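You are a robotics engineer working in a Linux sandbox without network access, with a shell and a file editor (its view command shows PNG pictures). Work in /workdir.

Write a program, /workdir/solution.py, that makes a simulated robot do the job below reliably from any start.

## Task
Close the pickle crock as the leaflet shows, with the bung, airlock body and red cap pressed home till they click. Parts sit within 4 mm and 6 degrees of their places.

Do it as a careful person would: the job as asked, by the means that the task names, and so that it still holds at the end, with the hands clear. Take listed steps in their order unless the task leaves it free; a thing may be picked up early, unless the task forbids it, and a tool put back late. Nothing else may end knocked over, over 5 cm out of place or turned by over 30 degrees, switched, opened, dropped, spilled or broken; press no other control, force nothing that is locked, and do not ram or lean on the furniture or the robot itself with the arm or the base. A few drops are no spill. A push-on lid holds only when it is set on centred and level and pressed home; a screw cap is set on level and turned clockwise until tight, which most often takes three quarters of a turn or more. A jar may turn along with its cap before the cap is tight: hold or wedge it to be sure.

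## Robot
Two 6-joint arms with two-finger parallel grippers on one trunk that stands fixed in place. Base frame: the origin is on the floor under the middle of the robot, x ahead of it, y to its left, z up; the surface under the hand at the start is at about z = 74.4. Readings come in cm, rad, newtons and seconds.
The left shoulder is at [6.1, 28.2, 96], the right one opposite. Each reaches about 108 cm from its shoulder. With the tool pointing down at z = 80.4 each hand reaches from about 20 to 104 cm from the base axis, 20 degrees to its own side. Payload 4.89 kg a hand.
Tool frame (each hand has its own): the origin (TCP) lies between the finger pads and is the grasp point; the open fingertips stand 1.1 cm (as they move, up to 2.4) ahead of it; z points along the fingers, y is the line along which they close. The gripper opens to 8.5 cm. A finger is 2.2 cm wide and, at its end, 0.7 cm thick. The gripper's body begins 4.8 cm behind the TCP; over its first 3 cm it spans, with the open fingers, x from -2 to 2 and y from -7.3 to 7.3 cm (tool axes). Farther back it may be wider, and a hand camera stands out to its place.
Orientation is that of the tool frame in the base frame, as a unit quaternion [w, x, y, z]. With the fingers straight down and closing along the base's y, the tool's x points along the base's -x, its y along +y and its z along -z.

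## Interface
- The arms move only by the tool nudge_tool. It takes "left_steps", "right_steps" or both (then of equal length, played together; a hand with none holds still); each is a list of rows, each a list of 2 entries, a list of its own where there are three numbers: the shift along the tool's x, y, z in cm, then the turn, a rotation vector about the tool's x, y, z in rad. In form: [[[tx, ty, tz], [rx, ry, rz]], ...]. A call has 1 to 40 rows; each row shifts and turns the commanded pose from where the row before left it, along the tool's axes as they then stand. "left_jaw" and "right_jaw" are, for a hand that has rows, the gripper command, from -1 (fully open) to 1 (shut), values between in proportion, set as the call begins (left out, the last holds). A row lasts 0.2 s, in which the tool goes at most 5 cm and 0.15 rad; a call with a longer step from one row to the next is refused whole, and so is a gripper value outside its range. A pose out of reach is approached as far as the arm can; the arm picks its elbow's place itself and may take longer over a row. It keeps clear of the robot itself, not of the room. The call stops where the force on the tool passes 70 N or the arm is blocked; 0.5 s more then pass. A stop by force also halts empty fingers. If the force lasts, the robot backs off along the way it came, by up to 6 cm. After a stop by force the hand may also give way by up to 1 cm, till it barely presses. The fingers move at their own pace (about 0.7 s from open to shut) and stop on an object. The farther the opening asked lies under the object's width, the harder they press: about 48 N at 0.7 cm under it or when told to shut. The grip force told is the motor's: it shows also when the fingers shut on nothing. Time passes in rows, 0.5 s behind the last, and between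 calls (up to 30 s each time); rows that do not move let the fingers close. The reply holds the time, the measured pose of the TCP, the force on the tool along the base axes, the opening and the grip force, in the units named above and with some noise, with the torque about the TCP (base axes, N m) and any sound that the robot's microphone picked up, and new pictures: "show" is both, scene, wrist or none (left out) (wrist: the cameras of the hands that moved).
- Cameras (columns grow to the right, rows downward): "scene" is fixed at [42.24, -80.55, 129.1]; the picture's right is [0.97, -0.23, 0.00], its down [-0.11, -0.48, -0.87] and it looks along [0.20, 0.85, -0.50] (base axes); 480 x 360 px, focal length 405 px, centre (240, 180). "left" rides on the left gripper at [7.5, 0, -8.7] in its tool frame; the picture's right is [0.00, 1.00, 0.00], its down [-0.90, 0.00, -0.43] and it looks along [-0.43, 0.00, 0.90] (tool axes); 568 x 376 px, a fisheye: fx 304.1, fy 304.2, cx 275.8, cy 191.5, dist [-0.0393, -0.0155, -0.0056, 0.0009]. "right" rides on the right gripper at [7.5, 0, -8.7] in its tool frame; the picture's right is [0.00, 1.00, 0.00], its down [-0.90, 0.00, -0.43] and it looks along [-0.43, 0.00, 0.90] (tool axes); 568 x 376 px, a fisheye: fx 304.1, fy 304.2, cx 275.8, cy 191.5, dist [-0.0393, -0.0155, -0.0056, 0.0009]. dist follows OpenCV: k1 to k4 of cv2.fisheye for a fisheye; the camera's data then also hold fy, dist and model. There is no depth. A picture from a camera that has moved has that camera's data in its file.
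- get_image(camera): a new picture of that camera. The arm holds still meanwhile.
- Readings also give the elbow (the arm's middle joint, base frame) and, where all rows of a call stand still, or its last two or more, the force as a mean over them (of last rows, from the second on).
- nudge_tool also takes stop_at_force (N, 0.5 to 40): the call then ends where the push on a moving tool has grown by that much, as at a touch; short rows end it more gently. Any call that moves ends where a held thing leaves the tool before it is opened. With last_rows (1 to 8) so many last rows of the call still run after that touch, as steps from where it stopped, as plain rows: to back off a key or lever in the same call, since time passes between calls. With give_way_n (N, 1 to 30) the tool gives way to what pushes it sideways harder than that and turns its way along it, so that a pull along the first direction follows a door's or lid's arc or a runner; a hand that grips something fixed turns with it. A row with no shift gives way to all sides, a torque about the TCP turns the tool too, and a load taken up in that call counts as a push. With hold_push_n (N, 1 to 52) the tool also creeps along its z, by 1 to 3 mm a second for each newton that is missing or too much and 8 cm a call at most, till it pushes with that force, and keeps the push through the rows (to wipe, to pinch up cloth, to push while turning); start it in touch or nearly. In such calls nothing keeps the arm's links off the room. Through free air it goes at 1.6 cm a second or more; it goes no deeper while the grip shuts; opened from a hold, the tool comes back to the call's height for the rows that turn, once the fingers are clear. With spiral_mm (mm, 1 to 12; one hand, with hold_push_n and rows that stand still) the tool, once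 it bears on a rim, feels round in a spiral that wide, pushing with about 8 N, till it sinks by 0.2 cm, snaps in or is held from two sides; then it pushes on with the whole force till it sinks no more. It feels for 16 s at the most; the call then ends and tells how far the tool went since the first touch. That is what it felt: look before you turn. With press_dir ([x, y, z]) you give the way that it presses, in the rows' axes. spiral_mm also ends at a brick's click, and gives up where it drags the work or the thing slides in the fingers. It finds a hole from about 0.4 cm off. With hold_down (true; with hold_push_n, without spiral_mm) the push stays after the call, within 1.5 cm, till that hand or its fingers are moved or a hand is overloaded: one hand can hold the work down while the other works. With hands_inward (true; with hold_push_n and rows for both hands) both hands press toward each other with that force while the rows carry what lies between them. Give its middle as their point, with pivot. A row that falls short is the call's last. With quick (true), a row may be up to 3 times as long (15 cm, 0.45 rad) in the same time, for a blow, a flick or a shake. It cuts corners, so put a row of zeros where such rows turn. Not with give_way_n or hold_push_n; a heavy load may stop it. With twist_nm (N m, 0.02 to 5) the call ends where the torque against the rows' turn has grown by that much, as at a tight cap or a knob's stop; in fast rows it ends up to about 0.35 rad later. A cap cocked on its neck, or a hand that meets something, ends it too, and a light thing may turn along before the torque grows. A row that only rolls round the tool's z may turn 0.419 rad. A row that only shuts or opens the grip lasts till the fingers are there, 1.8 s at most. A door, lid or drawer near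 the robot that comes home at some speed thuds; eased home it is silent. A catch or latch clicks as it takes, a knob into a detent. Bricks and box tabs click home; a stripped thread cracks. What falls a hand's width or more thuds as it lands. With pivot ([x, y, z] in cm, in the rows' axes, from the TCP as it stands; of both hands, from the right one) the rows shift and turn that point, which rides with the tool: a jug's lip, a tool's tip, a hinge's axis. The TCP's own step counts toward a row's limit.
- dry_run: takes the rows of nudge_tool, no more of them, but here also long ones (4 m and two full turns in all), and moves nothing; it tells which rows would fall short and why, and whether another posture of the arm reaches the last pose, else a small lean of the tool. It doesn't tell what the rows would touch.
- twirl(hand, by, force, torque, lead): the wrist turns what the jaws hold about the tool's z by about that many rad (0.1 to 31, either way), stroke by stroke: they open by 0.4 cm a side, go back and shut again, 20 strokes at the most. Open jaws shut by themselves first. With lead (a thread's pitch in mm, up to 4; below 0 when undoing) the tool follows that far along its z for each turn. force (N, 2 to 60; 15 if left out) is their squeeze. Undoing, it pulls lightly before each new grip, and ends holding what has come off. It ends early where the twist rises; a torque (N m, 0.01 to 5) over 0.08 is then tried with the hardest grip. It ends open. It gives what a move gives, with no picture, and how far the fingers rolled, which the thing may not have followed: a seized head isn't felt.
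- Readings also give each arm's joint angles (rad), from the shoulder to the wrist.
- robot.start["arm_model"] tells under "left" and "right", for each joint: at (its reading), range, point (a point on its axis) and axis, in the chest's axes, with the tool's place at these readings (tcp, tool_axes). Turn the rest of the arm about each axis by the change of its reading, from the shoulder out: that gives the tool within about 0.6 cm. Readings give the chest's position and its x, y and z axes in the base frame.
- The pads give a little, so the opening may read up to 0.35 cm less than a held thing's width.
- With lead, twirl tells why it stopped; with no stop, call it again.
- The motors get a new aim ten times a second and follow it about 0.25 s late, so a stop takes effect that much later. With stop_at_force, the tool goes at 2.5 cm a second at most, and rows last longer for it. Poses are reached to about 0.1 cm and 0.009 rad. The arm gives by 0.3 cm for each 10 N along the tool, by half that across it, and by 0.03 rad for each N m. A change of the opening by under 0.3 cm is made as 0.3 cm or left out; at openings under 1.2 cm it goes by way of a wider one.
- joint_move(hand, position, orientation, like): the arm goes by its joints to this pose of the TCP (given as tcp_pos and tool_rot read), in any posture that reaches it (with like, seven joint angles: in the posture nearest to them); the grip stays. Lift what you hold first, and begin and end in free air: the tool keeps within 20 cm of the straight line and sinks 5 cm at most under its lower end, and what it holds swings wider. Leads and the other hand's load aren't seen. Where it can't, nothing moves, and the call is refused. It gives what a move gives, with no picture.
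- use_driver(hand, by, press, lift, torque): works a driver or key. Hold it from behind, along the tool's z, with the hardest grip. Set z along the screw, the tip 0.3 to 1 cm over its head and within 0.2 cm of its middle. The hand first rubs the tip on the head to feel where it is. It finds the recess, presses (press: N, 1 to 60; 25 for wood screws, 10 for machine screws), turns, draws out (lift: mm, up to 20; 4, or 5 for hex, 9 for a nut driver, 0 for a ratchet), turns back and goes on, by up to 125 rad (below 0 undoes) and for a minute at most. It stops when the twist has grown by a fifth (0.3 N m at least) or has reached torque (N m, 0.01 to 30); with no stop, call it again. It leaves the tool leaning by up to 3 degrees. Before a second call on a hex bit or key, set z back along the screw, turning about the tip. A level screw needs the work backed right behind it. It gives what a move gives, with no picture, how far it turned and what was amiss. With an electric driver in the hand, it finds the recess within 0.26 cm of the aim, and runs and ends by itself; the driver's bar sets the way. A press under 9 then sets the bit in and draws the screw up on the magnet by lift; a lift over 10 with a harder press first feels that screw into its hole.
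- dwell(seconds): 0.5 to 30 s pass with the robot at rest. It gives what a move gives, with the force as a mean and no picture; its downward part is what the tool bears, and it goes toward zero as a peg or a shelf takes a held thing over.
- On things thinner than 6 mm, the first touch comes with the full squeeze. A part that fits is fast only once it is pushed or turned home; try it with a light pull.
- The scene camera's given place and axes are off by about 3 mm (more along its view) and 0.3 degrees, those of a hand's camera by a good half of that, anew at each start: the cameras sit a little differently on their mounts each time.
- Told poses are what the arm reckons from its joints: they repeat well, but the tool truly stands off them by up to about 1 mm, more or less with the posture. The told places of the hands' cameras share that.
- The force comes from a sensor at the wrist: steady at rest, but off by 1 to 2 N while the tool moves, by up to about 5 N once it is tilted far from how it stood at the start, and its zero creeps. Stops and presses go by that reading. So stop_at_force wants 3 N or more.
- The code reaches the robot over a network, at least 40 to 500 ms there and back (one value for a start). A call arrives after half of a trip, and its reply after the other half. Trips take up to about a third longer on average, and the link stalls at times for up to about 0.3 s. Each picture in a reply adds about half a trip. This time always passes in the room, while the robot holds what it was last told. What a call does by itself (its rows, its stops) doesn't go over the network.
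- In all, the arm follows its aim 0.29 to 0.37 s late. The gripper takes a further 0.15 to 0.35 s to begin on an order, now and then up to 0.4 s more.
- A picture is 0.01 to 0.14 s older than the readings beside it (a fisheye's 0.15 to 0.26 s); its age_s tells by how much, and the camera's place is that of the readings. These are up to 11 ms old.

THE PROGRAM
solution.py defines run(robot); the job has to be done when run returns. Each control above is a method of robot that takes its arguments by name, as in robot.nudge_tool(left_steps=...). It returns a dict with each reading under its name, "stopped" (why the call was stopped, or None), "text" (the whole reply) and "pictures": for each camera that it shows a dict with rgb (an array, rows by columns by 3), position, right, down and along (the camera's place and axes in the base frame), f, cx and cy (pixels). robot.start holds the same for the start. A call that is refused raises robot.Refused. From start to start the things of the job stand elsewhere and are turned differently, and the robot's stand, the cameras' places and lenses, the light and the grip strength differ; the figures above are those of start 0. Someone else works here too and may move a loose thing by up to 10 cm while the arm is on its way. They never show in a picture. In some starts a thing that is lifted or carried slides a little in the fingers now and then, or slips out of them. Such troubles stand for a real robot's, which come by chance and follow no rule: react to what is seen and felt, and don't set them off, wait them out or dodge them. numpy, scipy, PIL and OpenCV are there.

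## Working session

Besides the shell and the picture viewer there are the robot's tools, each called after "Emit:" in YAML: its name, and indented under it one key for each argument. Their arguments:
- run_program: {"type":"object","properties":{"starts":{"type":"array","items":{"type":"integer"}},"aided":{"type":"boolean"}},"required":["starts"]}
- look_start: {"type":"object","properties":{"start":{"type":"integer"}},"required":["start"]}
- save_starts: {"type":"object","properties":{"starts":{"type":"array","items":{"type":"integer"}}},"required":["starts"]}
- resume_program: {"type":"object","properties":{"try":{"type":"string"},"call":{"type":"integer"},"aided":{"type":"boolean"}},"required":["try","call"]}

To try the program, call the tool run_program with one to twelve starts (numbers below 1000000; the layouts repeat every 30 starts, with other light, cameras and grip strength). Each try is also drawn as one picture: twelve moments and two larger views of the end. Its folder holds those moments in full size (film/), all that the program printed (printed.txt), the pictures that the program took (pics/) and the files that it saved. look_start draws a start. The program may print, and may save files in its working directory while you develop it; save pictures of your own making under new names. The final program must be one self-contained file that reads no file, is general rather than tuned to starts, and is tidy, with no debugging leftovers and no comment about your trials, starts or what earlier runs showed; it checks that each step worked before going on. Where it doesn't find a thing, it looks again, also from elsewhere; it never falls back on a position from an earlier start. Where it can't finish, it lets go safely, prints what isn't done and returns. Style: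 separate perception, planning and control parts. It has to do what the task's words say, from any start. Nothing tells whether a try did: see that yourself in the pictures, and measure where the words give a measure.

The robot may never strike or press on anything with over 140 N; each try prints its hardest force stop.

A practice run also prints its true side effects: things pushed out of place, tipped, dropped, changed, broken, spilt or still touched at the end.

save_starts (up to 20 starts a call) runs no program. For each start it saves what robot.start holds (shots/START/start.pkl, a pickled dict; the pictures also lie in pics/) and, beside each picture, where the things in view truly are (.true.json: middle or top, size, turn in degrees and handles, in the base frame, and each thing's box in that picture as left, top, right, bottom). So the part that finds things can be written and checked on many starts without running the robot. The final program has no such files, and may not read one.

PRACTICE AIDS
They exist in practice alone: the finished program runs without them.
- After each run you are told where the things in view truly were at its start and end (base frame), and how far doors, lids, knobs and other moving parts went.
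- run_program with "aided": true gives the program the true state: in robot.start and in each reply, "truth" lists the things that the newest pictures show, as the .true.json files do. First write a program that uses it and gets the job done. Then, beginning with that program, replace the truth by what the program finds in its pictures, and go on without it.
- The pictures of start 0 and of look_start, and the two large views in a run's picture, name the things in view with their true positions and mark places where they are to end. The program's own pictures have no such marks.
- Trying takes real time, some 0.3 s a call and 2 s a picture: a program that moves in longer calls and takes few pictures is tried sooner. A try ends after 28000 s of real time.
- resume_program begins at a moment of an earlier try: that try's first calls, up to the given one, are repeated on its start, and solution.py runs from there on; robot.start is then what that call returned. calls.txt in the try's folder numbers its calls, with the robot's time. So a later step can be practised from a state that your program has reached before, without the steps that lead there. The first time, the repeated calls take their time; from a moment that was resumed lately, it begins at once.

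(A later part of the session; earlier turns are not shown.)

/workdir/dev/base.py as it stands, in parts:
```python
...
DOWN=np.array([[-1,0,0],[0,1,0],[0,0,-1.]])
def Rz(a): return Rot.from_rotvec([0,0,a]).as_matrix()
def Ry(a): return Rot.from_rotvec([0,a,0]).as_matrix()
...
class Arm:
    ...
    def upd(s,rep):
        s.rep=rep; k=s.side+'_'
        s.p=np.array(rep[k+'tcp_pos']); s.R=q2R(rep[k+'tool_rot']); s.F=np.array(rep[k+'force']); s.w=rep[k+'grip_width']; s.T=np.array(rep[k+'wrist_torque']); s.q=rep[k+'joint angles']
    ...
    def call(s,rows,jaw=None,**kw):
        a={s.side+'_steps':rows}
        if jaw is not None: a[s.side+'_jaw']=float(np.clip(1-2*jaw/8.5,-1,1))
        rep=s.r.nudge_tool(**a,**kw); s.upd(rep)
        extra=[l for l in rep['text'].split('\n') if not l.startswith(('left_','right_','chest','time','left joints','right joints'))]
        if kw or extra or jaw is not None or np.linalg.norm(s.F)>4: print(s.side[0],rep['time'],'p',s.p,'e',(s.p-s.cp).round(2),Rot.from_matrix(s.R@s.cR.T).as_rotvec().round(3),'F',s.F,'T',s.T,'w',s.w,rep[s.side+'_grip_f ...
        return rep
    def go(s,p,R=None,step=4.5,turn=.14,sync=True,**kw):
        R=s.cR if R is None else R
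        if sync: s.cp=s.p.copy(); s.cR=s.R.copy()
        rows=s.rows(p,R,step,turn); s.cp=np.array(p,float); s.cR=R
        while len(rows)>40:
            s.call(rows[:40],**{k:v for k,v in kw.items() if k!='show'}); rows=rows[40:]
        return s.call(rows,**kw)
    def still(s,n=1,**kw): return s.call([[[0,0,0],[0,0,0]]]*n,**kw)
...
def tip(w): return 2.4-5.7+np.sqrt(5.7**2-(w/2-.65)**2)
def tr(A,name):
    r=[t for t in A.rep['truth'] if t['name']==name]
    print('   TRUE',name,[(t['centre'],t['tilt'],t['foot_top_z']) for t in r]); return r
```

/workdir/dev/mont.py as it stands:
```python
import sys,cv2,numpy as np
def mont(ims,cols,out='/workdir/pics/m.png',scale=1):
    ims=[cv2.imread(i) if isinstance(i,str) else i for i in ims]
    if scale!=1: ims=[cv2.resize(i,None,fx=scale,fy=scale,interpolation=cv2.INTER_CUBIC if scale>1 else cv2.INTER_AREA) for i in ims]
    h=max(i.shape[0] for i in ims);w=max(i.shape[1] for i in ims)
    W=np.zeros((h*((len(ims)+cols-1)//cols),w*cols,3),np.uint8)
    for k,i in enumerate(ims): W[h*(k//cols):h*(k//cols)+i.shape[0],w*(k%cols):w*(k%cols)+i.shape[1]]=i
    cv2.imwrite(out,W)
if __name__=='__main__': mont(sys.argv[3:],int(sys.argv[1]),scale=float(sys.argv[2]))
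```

Emit:
run_program:
  starts: [0]
  aided: true

```text
start 0: the program ran to its end; ended at 143 s after 70 calls; force stops 0; side effects: none; picture: runs/006_start0/film.png
truly, at the start (base frame, cm): pickle crock middle [63.6, 4.4, 81.7], turned 102.0 degrees; brine plate middle [66.0, 39.9, 76.9], turned -27.0 degrees; crock weight middle [46.6, 9.5, 75.3], turned -165.0 degrees; crock weight middle [44.4, 37.7, 75.3], turned 55.0 degrees; crock gasket middle [77.9, 25.5, 74.9], turned -81.0 degrees; crock lid middle [80.6, -10.4, 75.9], turned 19.0 degrees; airlock float middle [91.5, -20.3, 76.0], turned 44.0 degrees; rubber bung middle [76.2, 2.9, 75.7], turned 62.0 degrees; airlock body middle [52.7, -16.5, 76.2], turned -142.0 degrees; airlock cap middle [64.7, -33.0, 75.1], turned 16.0 degrees; airlock holder middle [77.9, -25.9, 75.6], turned -79.0 degrees
truly, at the end (base frame, cm): pickle crock middle [63.6, 4.4, 81.7], turned 102.0 degrees; brine plate middle [66.2, 39.9, 76.9], turned -27.0 degrees; crock weight middle [63.6, 4.4, 82.8], turned -165.0 degrees; crock weight middle [63.7, 4.4, 84.5], turned 55.0 degrees; crock gasket middle [63.7, 4.6, 87.9], turned -81.0 degrees; crock lid middle [63.7, 4.4, 89.8], turned 15.0 degrees; airlock float middle [91.5, -20.3, 76.0], turned 44.0 degrees; rubber bung middle [63.7, 4.4, 91.3], turned -75.0 degrees; airlock body middle [52.7, -16.5, 76.2], turned -142.0 degrees; airlock cap middle [64.7, -33.0, 75.1], turned 16.0 degrees; airlock holder middle [77.9, -25.9, 75.6], turned -79.0 degrees; crock leaflet middle [98.8, 21.1, 87.7], turned -78.0 degrees
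the commanded pose now lies on the row's line, as far along as the tool got"]
  bottom at 13.997514172353817
   TRUE crock lid [([63.6, 4.3, 89.8], 0, [88.3, 91.2])]
r 111.2 p [63.62  4.36 91.84] e [ 0.02 -0.04  3.01] [-0.002  0.002  0.   ] F [-0.4 -0.3 -0.1] T [ 0.04 -0.04  0.01] w 5.0 0.0 
r 112.6 p [ 63.54   4.37 103.4 ] e [-0.06 -0.03 -0.02] [ 0.    -0.002  0.   ] F [-0.6  0.1 -0.3] T [-0.02 -0.06 -0.03] w 5.0 0.1 
   TRUE crock lid [([63.6, 4.3, 89.8], 0, [88.3, 91.2])]
== rubber bung
r 116.9 p [ 76.23   3.01 103.37] e [ 0.03  0.11 -0.05] [0.    0.    0.005] F [-0.6  0.1 -0.5] T [-0.03 -0.09  0.  ] w 5.4 0.0 
r 121.4 p [76.19  2.83 78.05] e [-0.01 -0.07 -0.02] [-0.005 -0.002  0.005] F [-0.4  0.3  0.8] T [-0.02 -0.04  0.01] w 2.36 47.8 
r 123.4 p [ 76.16   2.88 103.41] e [-0.04 -0.02 -0.01] [ 0.001  0.002 -0.004] F [-0.5  0.1 -0.4] T [-0.02 -0.03 -0.01] w 2.36 47.5 
   TRUE rubber bung [([76.1, 2.9, 101.0], 0, [99.8, 102.3])]
r 130.0 p [63.52  4.42 95.6 ] e [-0.08  0.02  0.03] [0.004 0.    0.004] F [-0.4  0.1 -0.1] T [-0.01 -0.03  0.01] w 3.28 47.9 
   TRUE rubber bung [([63.6, 4.4, 93.3], 0, [92.0, 94.5])]
r 131.9 p [63.6   4.41 94.49] e [0.   0.01 3.42] [ 0.002 -0.002  0.004] F [-0.8 -0.1 -0.4] T [ 0.   -0.02  0.02] w 3.28 47.3 ["stopped in row 6 (right hand): the force on the tool changed by as much as was asked; the commanded pose now lies on the row's line, as far along as the tool got"]
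  bottom at 16.417545180905066
   TRUE rubber bung [([63.7, 4.4, 92.2], 0, [90.9, 93.4])]
r 134.4 p [63.52  4.4  94.17] e [-0.08  0.    3.1 ] [-0.006  0.     0.004] F [-5.7 -1.6 15. ] T [-0.08  0.15  0.  ] w 3.28 47.7 
  bottom at 16.097545180905072
   TRUE rubber bung [([63.6, 4.4, 91.8], 0, [90.6, 93.1])]
r 136.9 p [63.53  4.41 93.6 ] e [-0.07  0.01  2.53] [-0.004 -0.004  0.004] F [-6.6 -2.8 26.4] T [-0.04  0.18  0.  ] w 3.28 47.8 ['heard: snap']
  bottom at 15.527545180905065
   TRUE rubber bung [([63.6, 4.4, 91.3], 0, [90.0, 92.5])]
r 139.3 p [63.53  4.41 93.53] e [-0.07  0.01  2.46] [ 0.    -0.01   0.004] F [-8.7 -5.7 46.3] T [-0.12  0.24  0.01] w 3.28 48.2 
  bottom at 15.457545180905072
   TRUE rubber bung [([63.7, 4.4, 91.3], 0, [90.0, 92.5])]
r 141.6 p [63.53  4.41 93.54] e [-0.07  0.01  2.47] [ 0.    -0.01   0.004] F [-0.2  0.3  0. ] T [-0.04 -0.01 -0.01] w 4.19 0.1 
r 143.0 p [ 63.74   4.44 101.04] e [ 0.14  0.04 -2.38] [ 0.     0.01  -0.004] F [-0.3 -0.1  0. ] T [ 0.02  0.   -0.01] w 4.19 0.0 
   TRUE rubber bung [([63.7, 4.4, 91.3], 0, [90.0, 92.5])]
```

```bash
cd /workdir; d=$(ls -d runs/* | tail -1); head -62 $d/printed.txt | cut -c1-260; tail -1 $d/calls.txt
```

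```text
== brine plate
l 1.6 p [ 66.    39.93 103.35] e [ 0.    0.03 -0.07] [-0.006  0.006  0.   ] F [ 0.4 -0.4  0. ] T [ 0.05  0.03 -0.01] w 3.6 0.1 
l 6.1 p [65.94 39.95 79.56] e [-0.06  0.05 -0.06] [ 0.004 -0.002  0.   ] F [0.2 0.4 0.7] T [-0.05  0.09  0.02] w 1.57 47.6 
l 8.1 p [ 66.    39.94 100.62] e [ 0.    0.04 -2.8 ] [ 0.004 -0.002  0.   ] F [-0.1  0.1 -0.4] T [-0.02 -0.03  0.  ] w 0.0 36.9 ['heard: thud', 'stopped in row 6 (left hand): the held thing left the tool; the commanded pose is now the measured one']
   TRUE brine plate [([66.2, 39.9, 76.9], 0, [74.4, 79.4])]
l 14.8 p [63.61  4.44 95.06] e [ 0.01  0.04 -0.06] [-0.002  0.     0.   ] F [ 0.3 -0.2  0.4] T [0.03 0.05 0.  ] w 0.0 37.4 
   TRUE brine plate [([66.2, 39.9, 76.9], 0, [74.4, 79.4])]
l 21.3 p [63.59  4.43 84.52] e [-0.01  0.03 -0.1 ] [0. 0. 0.] F [0.9 0.8 1. ] T [-0.12  0.12  0.02] w 0.0 37.5 
  bottom at 4.901974026033216
   TRUE brine plate [([66.2, 39.9, 76.9], 0, [74.4, 79.4])]
l 22.8 p [63.58  4.43 84.52] e [-0.02  0.03 -0.1 ] [0. 0. 0.] F [0.8 0.7 1. ] T [-0.1   0.11  0.02] w 2.39 0.0 
l 24.7 p [ 63.58   4.43 103.39] e [-0.02  0.03 -0.03] [-0.002  0.     0.   ] F [ 0.3  0.4 -0.1] T [-0.05  0.04 -0.03] w 2.39 0.0 
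   TRUE brine plate [([66.2, 39.9, 76.9], 0, [74.4, 79.4])]
== crock weight
l 27.4 p [ 46.75   9.41 103.54] e [ 0.15 -0.09  0.12] [0.002 0.    0.   ] F [-0.2  0.6  0.9] T [-0.08 -0.05  0.  ] w 7.88 0.0 
l 32.8 p [46.59  9.47 76.81] e [-0.01 -0.03 -0.05] [ 0.002 -0.002  0.   ] F [0.9 0.1 0.6] T [-0.01  0.11  0.  ] w 5.6 47.6 
l 34.8 p [ 46.65   9.65 103.34] e [ 0.05  0.15 -0.08] [0.002 0.    0.002] F [ 0.   0.4 -0.4] T [-0.05 -0.02 -0.02] w 5.6 47.6 
   TRUE crock weight [([46.6, 9.6, 101.8], 0, [101.0, 102.7]), ([44.4, 37.7, 75.3], 0, [74.4, 76.1])]
l 40.0 p [63.61  4.45 92.42] e [0.01 0.05 0.06] [-0.004  0.006  0.   ] F [ 0.3 -0.1 -0.3] T [0.01 0.04 0.  ] w 5.6 47.6 
   TRUE crock weight [([63.6, 4.4, 90.9], 1, [90.0, 91.8]), ([44.4, 37.7, 75.3], 0, [74.4, 76.1])]
l 45.0 p [63.61  4.41 85.1 ] e [0.01 0.01 3.24] [ 0.002  0.006 -0.008] F [-0.1  1.5  0.3] T [-0.1  -0.02 -0.01] w 5.6 46.8 ["stopped in row 21 (left hand): the force on the tool changed by as much as was asked; the commanded pose now lies on the row's line, as
  bottom at 8.242872924971167
   TRUE crock weight [([63.6, 4.4, 83.5], 0, [82.7, 84.4]), ([44.4, 37.7, 75.3], 0, [74.4, 76.1])]
l 47.0 p [63.61  4.41 85.11] e [0.01 0.01 3.25] [ 0.     0.004 -0.008] F [-0.5  0.1  1. ] T [-0.01 -0.06 -0.02] w 6.32 0.2 
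l 48.9 p [ 63.58   4.4  103.38] e [-0.02  0.   -0.04] [0.    0.004 0.002] F [-0.3  0.1 -0.1] T [-0.01 -0.04 -0.02] w 6.32 0.0 
   TRUE crock weight [([63.6, 4.4, 82.8], 0, [81.9, 83.6]), ([44.4, 37.7, 75.3], 0, [74.4, 76.1])]
== crock weight
l 51.8 p [ 44.31  37.62 103.33] e [-0.09 -0.08 -0.09] [-0.002 -0.006  0.002] F [ 0.1 -0.6  0.4] T [ 0.09  0.   -0.02] w 7.85 0.0 
l 57.1 p [44.45 37.69 76.86] e [ 0.05 -0.01  0.  ] [-0.006 -0.006  0.002] F [ 0.1 -0.1  0.5] T [-0.01 -0.01  0.  ] w 5.76 46.8 
l 59.2 p [ 44.4   37.62 103.37] e [ 0.   -0.08 -0.05] [ 0.002 -0.002  0.002] F [-0.5 -0.4 -2.1] T [ 0.06 -0.09 -0.01] w 5.76 47.7 
   TRUE crock weight [([63.6, 4.4, 82.8], 0, [81.9, 83.6]), ([44.4, 37.6, 101.8], 0, [100.9, 102.6])]
l 64.6 p [63.65  4.37 92.4 ] e [ 0.05 -0.03  0.04] [ 0.    -0.002  0.002] F [-0.3 -0.1 -0.7] T [ 0.01 -0.07  0.  ] w 5.76 47.3 
   TRUE crock weight [([63.6, 4.4, 82.8], 0, [81.9, 83.6]), ([63.6, 4.3, 90.8], 0, [89.9, 91.7])]
l 69.0 p [63.69  4.35 86.09] e [ 0.09 -0.05  4.23] [-0.002 -0.002  0.002] F [0.9 0.7 2. ] T [-0.06  0.12  0.  ] w 5.76 47.5 ["stopped in row 19 (left hand): the force on the tool changed by as much as was asked; the commanded pose now lies on the row's line, a
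  bottom at 9.232872924971176
   TRUE crock weight [([63.6, 4.4, 82.8], 0, [81.9, 83.6]), ([63.7, 4.3, 84.5], 0, [83.6, 85.3])]
l 70.6 p [63.68  4.39 86.09] e [ 0.08 -0.01  4.23] [ 0.    -0.002  0.002] F [0.6 0.3 0.6] T [-0.04  0.07  0.  ] w 6.28 0.1 
l 72.2 p [ 63.58   4.42 103.37] e [-0.02  0.02 -0.05] [0.    0.002 0.002] F [ 0.4 -0.5 -0.3] T [ 0.06  0.03 -0.01] w 6.28 0.1 
   TRUE crock weight [([63.6, 4.4, 82.8], 0, [81.9, 83.6]), ([63.7, 4.4, 84.5], 0, [83.6, 85.3])]
== crock gasket
l 74.5 p [ 77.95  31.57 103.49] e [ 0.05 -0.03  0.07] [-0.002  0.004  0.002] F [ 0.1 -0.5 -0.5] T [ 0.06 -0.02  0.  ] w 3.17 0.0 
l 79.5 p [77.89 31.67 77.08] e [-0.01  0.07  0.01] [ 0.002  0.    -0.004] F [ 0.3 -0.4  0.7] T [0.07 0.05 0.  ] w 1.08 47.7 
l 81.5 p [ 77.93  31.62 103.37] e [ 0.03  0.02 -0.05] [-0.002  0.     0.004] F [ 0.4 -0.3 -1.3] T [ 0.05  0.05 -0.01] w 1.08 47.4 
   TRUE crock gasket [([77.9, 25.5, 101.2], 0, [100.7, 101.7])]
l 86.2 p [63.62 10.51 92.54] e [ 0.02  0.01 -0.03] [0.008 0.    0.004] F [ 0.1  0.  -0.3] T [0.03 0.   0.01] w 1.08 47.6 
   TRUE crock gasket [([63.6, 4.4, 90.3], 0, [89.8, 90.8])]
l 88.0 p [63.62 10.5  91.51] e [0.02 0.   3.44] [0.002 0.002 0.004] F [ 0.6 -0.7  0.5] T [0.16 0.02 0.  ] w 1.08 47.8 ["stopped in row 5 (left hand): the force on the tool changed by as much as was asked; the commanded pose now lies on the row's line, as far a
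  bottom at 14.440219302464357
   TRUE crock gasket [([63.6, 4.4, 89.3], 0, [88.8, 89.8])]
l 89.5 p [63.62 10.5  91.51] e [0.02 0.   3.44] [0.    0.002 0.004] F [ 0.5 -0.7  0.3] T [0.1  0.07 0.  ] w 2.03 0.0 
l 91.0 p [ 63.54  10.53 103.41] e [-0.06  0.03 -0.01] [ 0.    -0.004 -0.006] F [ 0.5 -0.1 -0.3] T [ 0.02  0.07 -0.02] w 2.03 0.1 
   TRUE crock gasket [([63.6, 4.5, 87.9], 0, [87.4, 88.3])]
== crock lid
r 95.8 p [ 80.56 -10.34 103.32] e [-0.04  0.06 -0.1 ] [0.    0.002 0.002] F [-0.2  0.6 -0.1] T [-0.11 -0.03  0.02] w 6.25 0.0 
r 101.2 p [ 80.62 -10.38  77.89] e [0.02 0.02 0.06] [0.    0.002 0.002] F [-1.6 -0.7  1.4] T [0.26 0.04 0.1 ] w 4.12 47.4 
r 103.3 p [ 80.45 -10.44 103.35] e [-0.15 -0.04 -0.07] [ 0.002 -0.004 -0.008] F [-0.2 -0.3 -3.3] T [ 0.03 -0.04 -0.01] w 4.12 47.7 
   TRUE crock lid [([80.4, -10.5, 101.3], 0, [99.8, 102.8])]
r 107.7 p [63.64  4.4  93.27] e [ 0.04  0.   -0.06] [-0.002  0.002  0.   ] F [-0.5  0.1 -2.8] T [-0.03 -0.05  0.  ] w 4.12 48.0 
   TRUE crock lid [([63.6, 4.4, 91.2], 0, [89.8, 92.7])]
r 109.8 p [63.62  4.36 91.83] e [ 0.02 -0.04  3.  ] [-0.002  0.002  0.   ] F [-1.  -0.2 -1.9] T [ 0.08 -0.1   0.04] w 4.03 47.6 ["stopped in row 7 (right hand): the force on the tool changed by as much as was asked; the commanded pose now lies on the row's lin
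  bottom at 13.997514172353817
   TRUE crock lid [([63.6, 4.3, 89.8], 0, [88.3, 91.2])]
70 143.0 s nudge_tool
```

```bash
cd /workdir; sed -i "s/extra=\[l for l/extra=[l[:75] for l/" dev/base.py; cat > dev/p5.py <<'E'
def run(robot):
    L=Arm(robot,'left');R=Arm(robot,'right');A=R
    z0=74.42; C=np.array([63.65,4.4]); out=[]
    def snap(tag):
        A.still(1,show='wrist'); out.append((tag,A.rep))
    a=np.radians(128); e=np.array([np.cos(a),np.sin(a),0]); al=np.radians(45)
    Rg=Rz(a-np.pi)@Ry(al)@DOWN; g=np.array([52.7,-16.5,z0+1.75])-1.0*e; d=tip(3.5)-.95
    p=g-Rg[:,2]*d
    A.go([*p[:2],z0+27],Rg,jaw=5.5); A.go(p+[0,0,4]); A.go(p); A.still(1,jaw=0); snap('grip')
    A.go([*p[:2],z0+25]); tr(A,'airlock body')
    R2=Ry(al-np.pi/2)@DOWN
    at=lambda h:np.array([*C,z0+h+4.6])-R2[:,2]*d
    A.go(at(21),R2); A.go(at(18.7),R2);A.go(at(18.7),R2); snap('hover'); tr(A,'airlock body')
    A.go(at(15),R2,step=.3,stop_at_force=5); print(A.p[2]-at(0)[2]); snap('touch'); tr(A,'airlock body')
    for f in (8,15,30,45):
        A.still(6,hold_push_n=f,press_dir=(R2.T@[0,0,-1]).tolist()); print(A.p[2]-at(0)[2]); tr(A,'airlock body')
        if 'heard' in A.rep['text']: print({k:v for k,v in A.rep.items() if not k.startswith(('left','right','chest','text','truth'))}); break
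    A.still(1,jaw=5.5); A.go(A.p-R2[:,2]*5+[0,0,2]); A.go([*C,z0+29],DOWN); snap('after'); tr(A,'airlock body')
    def pp(A,name,xy,w,h,seat,hover,press=None,rel=.8):
        print('==',name)
        Rg=DOWN; xy=np.array(xy[:2]); dz=h+tip(w)
        A.go([*xy,z0+29],Rg,jaw=w+2); A.go([*xy,z0+dz+3]); A.go([*xy,z0+dz]); A.still(1,jaw=w-.3)
        A.go([*xy,z0+30]);c=C
        A.go([*c,z0+30],Rg); A.go([*c,z0+hover+dz],Rg); A.go([*c,z0+hover+dz],Rg); snap(name); tr(A,name)
        A.go([*c,z0+seat+dz],step=.4,stop_at_force=5); print('  bottom at',A.p[2]-dz-z0); tr(A,name)
        if press:
            A.still(1,jaw=0)
            for f in press:
                A.still(8,hold_push_n=f); print('  bottom at',A.p[2]-dz-z0);tr(A,name)
                if 'heard' in A.rep['text']: break
        A.still(1,jaw=w+rel); A.go([*c,z0+29]); snap(name); tr(A,name)
    pp(R,'airlock float',[91.5,-20.3],2.2,2.4,17,24)
    pp(R,'airlock cap',[64.7,-33],4.3,.3,20,24,press=(10,25,45))
    pickle.dump(out,open('views.pkl','wb'))
E
cat dev/base.py dev/p5.py > solution.py
```

```text
(no output)
```

Emit:
resume_program:
  try: "006_start0"
  call: 70
  aided: true

```text
start 0: the program ran to its end; ended at 228 s after 48 calls; force stops 0; side effects: none; picture: runs/007_start0/film.png
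truly, at the start (base frame, cm): pickle crock middle [63.6, 4.4, 81.7], turned 102.0 degrees; brine plate middle [66.0, 39.9, 76.9], turned -27.0 degrees; crock weight middle [46.6, 9.5, 75.3], turned -165.0 degrees; crock weight middle [44.4, 37.7, 75.3], turned 55.0 degrees; crock gasket middle [77.9, 25.5, 74.9], turned -81.0 degrees; crock lid middle [80.6, -10.4, 75.9], turned 19.0 degrees; airlock float middle [91.5, -20.3, 76.0], turned 44.0 degrees; rubber bung middle [76.2, 2.9, 75.7], turned 62.0 degrees; airlock body middle [52.7, -16.5, 76.2], turned -142.0 degrees; airlock cap middle [64.7, -33.0, 75.1], turned 16.0 degrees; airlock holder middle [77.9, -25.9, 75.6], turned -79.0 degrees
truly, at the end (base frame, cm): pickle crock middle [63.6, 4.4, 81.7], turned 102.0 degrees; brine plate middle [66.2, 39.9, 76.9], turned -27.0 degrees; crock weight middle [63.6, 4.4, 82.8], turned -165.0 degrees; crock weight middle [63.7, 4.4, 84.5], turned 55.0 degrees; crock gasket middle [63.7, 4.6, 87.9], turned -81.0 degrees; crock lid middle [63.7, 4.4, 89.8], turned 15.0 degrees; airlock float middle [63.8, 4.4, 95.3], turned 44.0 degrees; rubber bung middle [63.7, 4.4, 91.3], turned -75.0 degrees; airlock body middle [63.7, 4.4, 94.1], turned -167.0 degrees; airlock cap middle [63.7, 4.4, 97.6], turned 16.0 degrees; airlock holder middle [77.9, -25.9, 75.6], turned -79.0 degrees; crock leaflet middle [98.8, 21.1, 87.7], turned -78.0 degrees
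, approached as far as the arm can: row 5 (row 5: jo']
r 192.8 p [ 63.67   4.38 103.19] e [ 0.02 -0.02 -0.01] [-0.002  0.002  0.   ] F [ 0.  -0.2  0. ] T [0.03 0.   0.03] w 2.2 17.8 
   TRUE airlock float [([63.7, 4.3, 100.0], 0, [98.4, 101.6])]
r 195.6 p [ 63.71   4.44 100.11] e [0.06 0.04 3.91] [ 0.002 -0.006  0.   ] F [-0.5  0.   1.1] T [-0.01 -0.06  0.01] w 2.2 17.9 ['stopped in row 10 (right hand): the force on the tool changed by as much as']
  bottom at 20.90779092253726
   TRUE airlock float [([63.8, 4.4, 96.9], 0, [95.3, 98.5])]
r 197.0 p [ 63.71   4.44 100.11] e [0.06 0.04 3.91] [ 0.002 -0.006  0.   ] F [-0.3 -0.3  0.2] T [ 0.04 -0.04  0.  ] w 3.04 0.1 
r 199.1 p [ 63.6    4.38 103.37] e [-0.05 -0.02 -0.05] [0.006 0.    0.   ] F [-0.5 -0.1 -0.1] T [ 0.01 -0.05  0.  ] w 3.04 0.0 
   TRUE airlock float [([63.8, 4.4, 95.3], 0, [93.7, 96.9])]
== airlock cap
r 201.9 p [ 64.69 -33.02 103.63] e [-0.01 -0.02  0.21] [0.002 0.002 0.002] F [ 0.1  0.4 -0.1] T [-0.05  0.04 -0.02] w 6.32 0.1 
r 206.8 p [ 64.77 -33.02  76.94] e [ 0.07 -0.02  0.02] [-0.002 -0.002 -0.006] F [-0.5 -0.2  0.1] T [ 0.02 -0.07  0.01] w 4.28 16.5 
r 214.8 p [ 63.71   4.34 100.9 ] e [ 0.06 -0.06 -0.02] [0.    0.002 0.002] F [-0.3  0.1  0. ] T [ 0.01 -0.04  0.03] w 4.28 16.4 
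   TRUE airlock cap [([63.6, 4.3, 99.1], 0, [98.4, 99.8])]
r 216.8 p [63.66  4.45 99.52] e [0.01 0.05 2.6 ] [-0.004 -0.008 -0.008] F [-0.1 -0.2  1.1] T [ 0.03 -0.04  0.01] w 4.28 16.6 ['stopped in row 6 (right hand): the force on the tool changed by as much as ']
  bottom at 22.600909166052986
   TRUE airlock cap [([63.6, 4.4, 97.7], 0, [97.0, 98.4])]
r 218.2 p [63.66  4.45 99.53] e [0.01 0.05 2.61] [-0.004 -0.008 -0.008] F [-0.1 -0.2  0.4] T [ 0.03 -0.01  0.02] w 4.28 45.7 
r 220.6 p [63.67  4.47 99.51] e [0.02 0.07 2.59] [-0.002 -0.012 -0.008] F [ 0.4 -1.5 11.5] T [-0.01  0.01  0.01] w 4.28 45.5 
  bottom at 22.590909166052995
   TRUE airlock cap [([63.6, 4.4, 97.7], 0, [96.9, 98.4])]
r 223.1 p [63.68  4.42 99.39] e [0.03 0.02 2.47] [-0.004 -0.016 -0.008] F [-1.1 -2.9 25. ] T [-0.11  0.11  0.02] w 4.28 45.8 ['heard: snap']
  bottom at 22.47090916605299
   TRUE airlock cap [([63.6, 4.4, 97.6], 0, [96.8, 98.3])]
r 225.3 p [63.68  4.41 99.4 ] e [0.03 0.01 2.48] [-0.004 -0.014 -0.008] F [-0.1 -0.1  0.2] T [0.04 0.   0.01] w 5.11 0.0 
r 227.5 p [ 63.64   4.43 102.13] e [-0.01  0.03 -1.29] [0.002 0.012 0.004] F [-0.4 -0.3 -0.4] T [ 0.05 -0.06  0.  ] w 5.11 0.1 
   TRUE airlock cap [([63.7, 4.4, 97.6], 0, [96.9, 98.3])]
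```

```bash
cd /workdir; d=$(ls -d runs/* | tail -1); head -32 $d/printed.txt | cut -c1-260; python3 -c "
import sys,pickle;sys.path.insert(0,'dev')
from mont import *
v=pickle.load(open('$d/views.pkl','rb'))
mont([r['pictures']['right']['rgb'][:,80:480,::-1].copy() for t,r in v],4,scale=1.2)"
```

```text
r 145.8 p [ 53.92 -17.99 101.5 ] e [0.02 0.05 0.08] [ 0.001 -0.003 -0.001] F [0.4 0.1 0.3] T [0.03 0.04 0.05] w 5.47 0.1 
r 151.0 p [ 53.87 -18.02  77.11] e [-0.03  0.02 -0.01] [-0.003 -0.    -0.002] F [ 0.3 -0.1  0. ] T [0.08 0.03 0.09] w 3.4 47.6 
r 152.1 p [ 53.86 -18.02  77.11] e [-0.04  0.02 -0.01] [-0.003 -0.    -0.002] F [0.4 0.  0.2] T [0.05 0.02 0.1 ] w 3.4 47.7 
   TRUE airlock body [([52.7, -16.6, 98.5], 90, [96.3, 100.6])]
r 160.7 p [62.73  4.41 98.66] e [ 0.03  0.01 -0.01] [-0.003 -0.     0.007] F [ 0.3 -0.4 -0.4] T [0.07 0.07 0.  ] w 3.4 47.5 
   TRUE airlock body [([63.7, 4.4, 96.8], 1, [93.1, 100.4])]
r 163.8 p [62.73  4.42 96.16] e [0.03 0.02 1.19] [-0.004 -0.    -0.002] F [ 0.7 -0.3  0.8] T [0.08 0.05 0.02] w 3.4 47.6 ['stopped in row 12 (right hand): the force on the tool changed by as much as']
16.190459833385788
r 164.9 p [62.73  4.42 96.16] e [0.03 0.02 1.19] [-0.004 -0.    -0.002] F [ 0.4 -0.7  0.2] T [0.08 0.04 0.03] w 3.4 47.9 
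   TRUE airlock body [([63.7, 4.4, 94.3], 1, [90.6, 97.9])]
r 167.1 p [62.7   4.43 96.14] e [-0.    0.03  1.17] [-0.001 -0.007 -0.003] F [ 0.5 -0.7  7.4] T [0.11 0.   0.03] w 3.4 48.0 
16.17045983338579
   TRUE airlock body [([63.7, 4.4, 94.2], 0, [90.6, 97.9])]
r 169.1 p [62.67  4.44 96.12] e [-0.03  0.04  1.15] [-0.    -0.011 -0.004] F [-0.2 -1.  14.5] T [ 0.07 -0.04  0.02] w 3.4 47.7 
16.150459833385796
   TRUE airlock body [([63.7, 4.4, 94.2], 1, [90.6, 97.9])]
r 171.1 p [62.64  4.41 96.  ] e [-0.06  0.01  1.03] [ 0.002 -0.016 -0.006] F [-1.4 -2.3 30.2] T [0.08 0.18 0.06] w 3.4 48.3 ['heard: snap']
16.03045983338579
   TRUE airlock body [([63.6, 4.4, 94.1], 0, [90.5, 97.7])]
{'stopped': None, 'time': 171.1, 'heard': 'snap', 'pictures': {}}
r 173.4 p [62.67  4.4  96.01] e [-0.03  0.    1.04] [ 0.004 -0.009 -0.005] F [ 0.4 -0.7 -0.3] T [0.11 0.06 0.03] w 5.47 0.0 
r 177.8 p [ 63.68   4.41 103.48] e [0.03 0.01 0.06] [ 0.002  0.002 -0.006] F [-0.5  0.1  0. ] T [-0.01 -0.06  0.  ] w 5.47 0.1 
   TRUE airlock body [([63.7, 4.4, 94.1], 0, [90.5, 97.7])]
== airlock float
r 180.5 p [ 89.18 -18.27 103.32] e [-2.32  2.03 -0.1 ] [ 0.004 -0.002  0.004] F [ 0.  -0.2  0. ] T [0.02 0.04 0.  ] w 4.16 0.1 ['right hand out of reach, approached as far as the arm can: row 9 (row 9: jo']
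r 185.0 p [ 91.46 -20.3   79.19] e [-0.04  0.   -0.01] [ 0.    -0.004 -0.006] F [-0.3 -0.2  0. ] T [ 0.01 -0.04  0.02] w 2.2 18.0 
r 186.9 p [ 91.49 -20.25  98.5 ] e [-0.01  0.05 -5.92] [-0.002  0.     0.   ] F [-0.3 -0.5  0. ] T [ 0.06 -0.04 -0.01] w 2.2 18.9 ['right hand out of reach, approached as far as the arm can: row 5 (row 5: jo']
r 192.8 p [ 63.67   4.38 103.19] e [ 0.02 -0.02 -0.01] [-0.002  0.002  0.   ] F [ 0.  -0.2  0. ] T [0.03 0.   0.03] w 2.2 17.8 
   TRUE airlock float [([63.7, 4.3, 100.0], 0, [98.4, 101.6])]
r 195.6 p [ 63.71   4.44 100.11] e [0.06 0.04 3.91] [ 0.002 -0.006  0.   ] F [-0.5  0.   1.1] T [-0.01 -0.06  0.01] w 2.2 17.9 ['stopped in row 10 (right hand): the force on the tool changed by as much as']
  bottom at 20.90779092253726
   TRUE airlock float [([63.8, 4.4, 96.9], 0, [95.3, 98.5])]
```

View /workdir/pics/m.png

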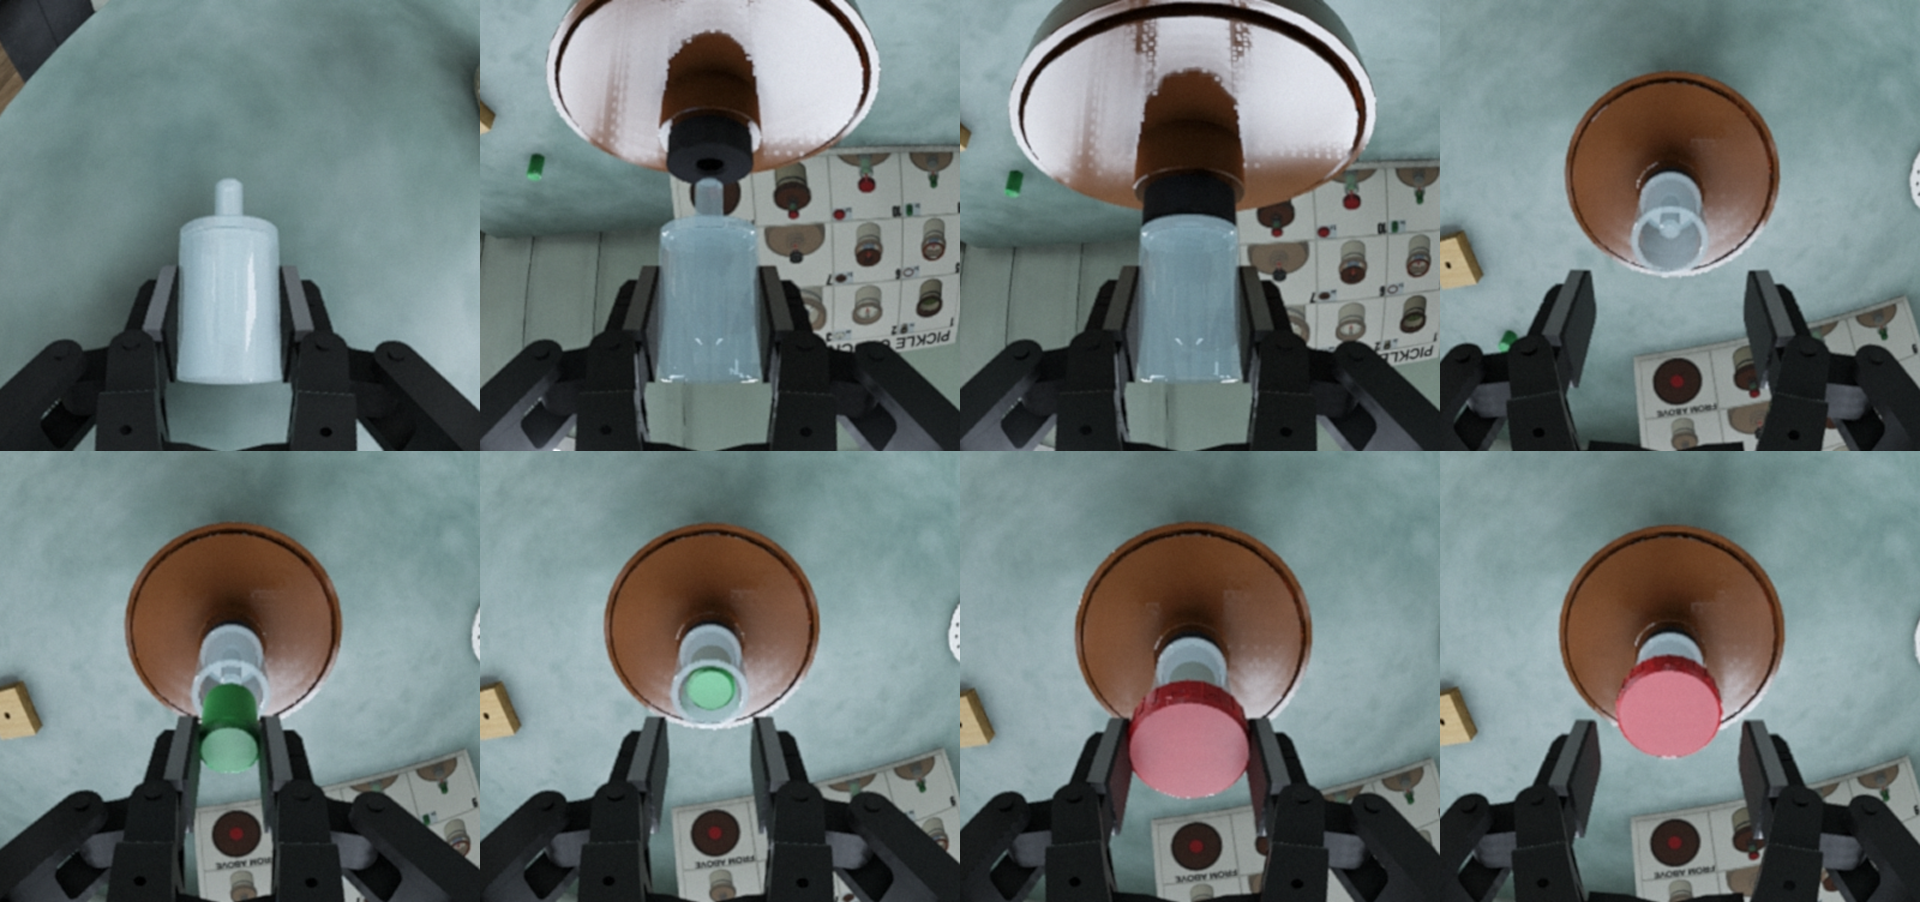

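```bash
cd /workdir; cat > dev/p6.py <<'E'
def run(robot):
    L=Arm(robot,'left');R=Arm(robot,'right'); out=[robot.start]
    for x,y in ((72,42),(72,14),(46,14),(46,42)):
        rows={}
        n=int(np.ceil(max(np.linalg.norm(np.array([x,y*s,108])-A.p) for A,s in((L,1),(R,-1)))/4.5))
        for A,s in((L,1),(R,-1)):
            rows[A.side+'_steps']=[[(A.R.T@(np.array([x,y*s,108])-A.p)/n).tolist(),[0,0,0]]]*n+[[[0,0,0],[0,0,0]]]*2
        rep=robot.nudge_tool(**rows,show='wrist' if (x,y)!=(46,42) else 'both'); L.upd(rep);R.upd(rep); out.append(rep)
    pickle.dump(out,open('views.pkl','wb'))
E
cat dev/base.py dev/p6.py > solution.py
```

```text
(no output)
```

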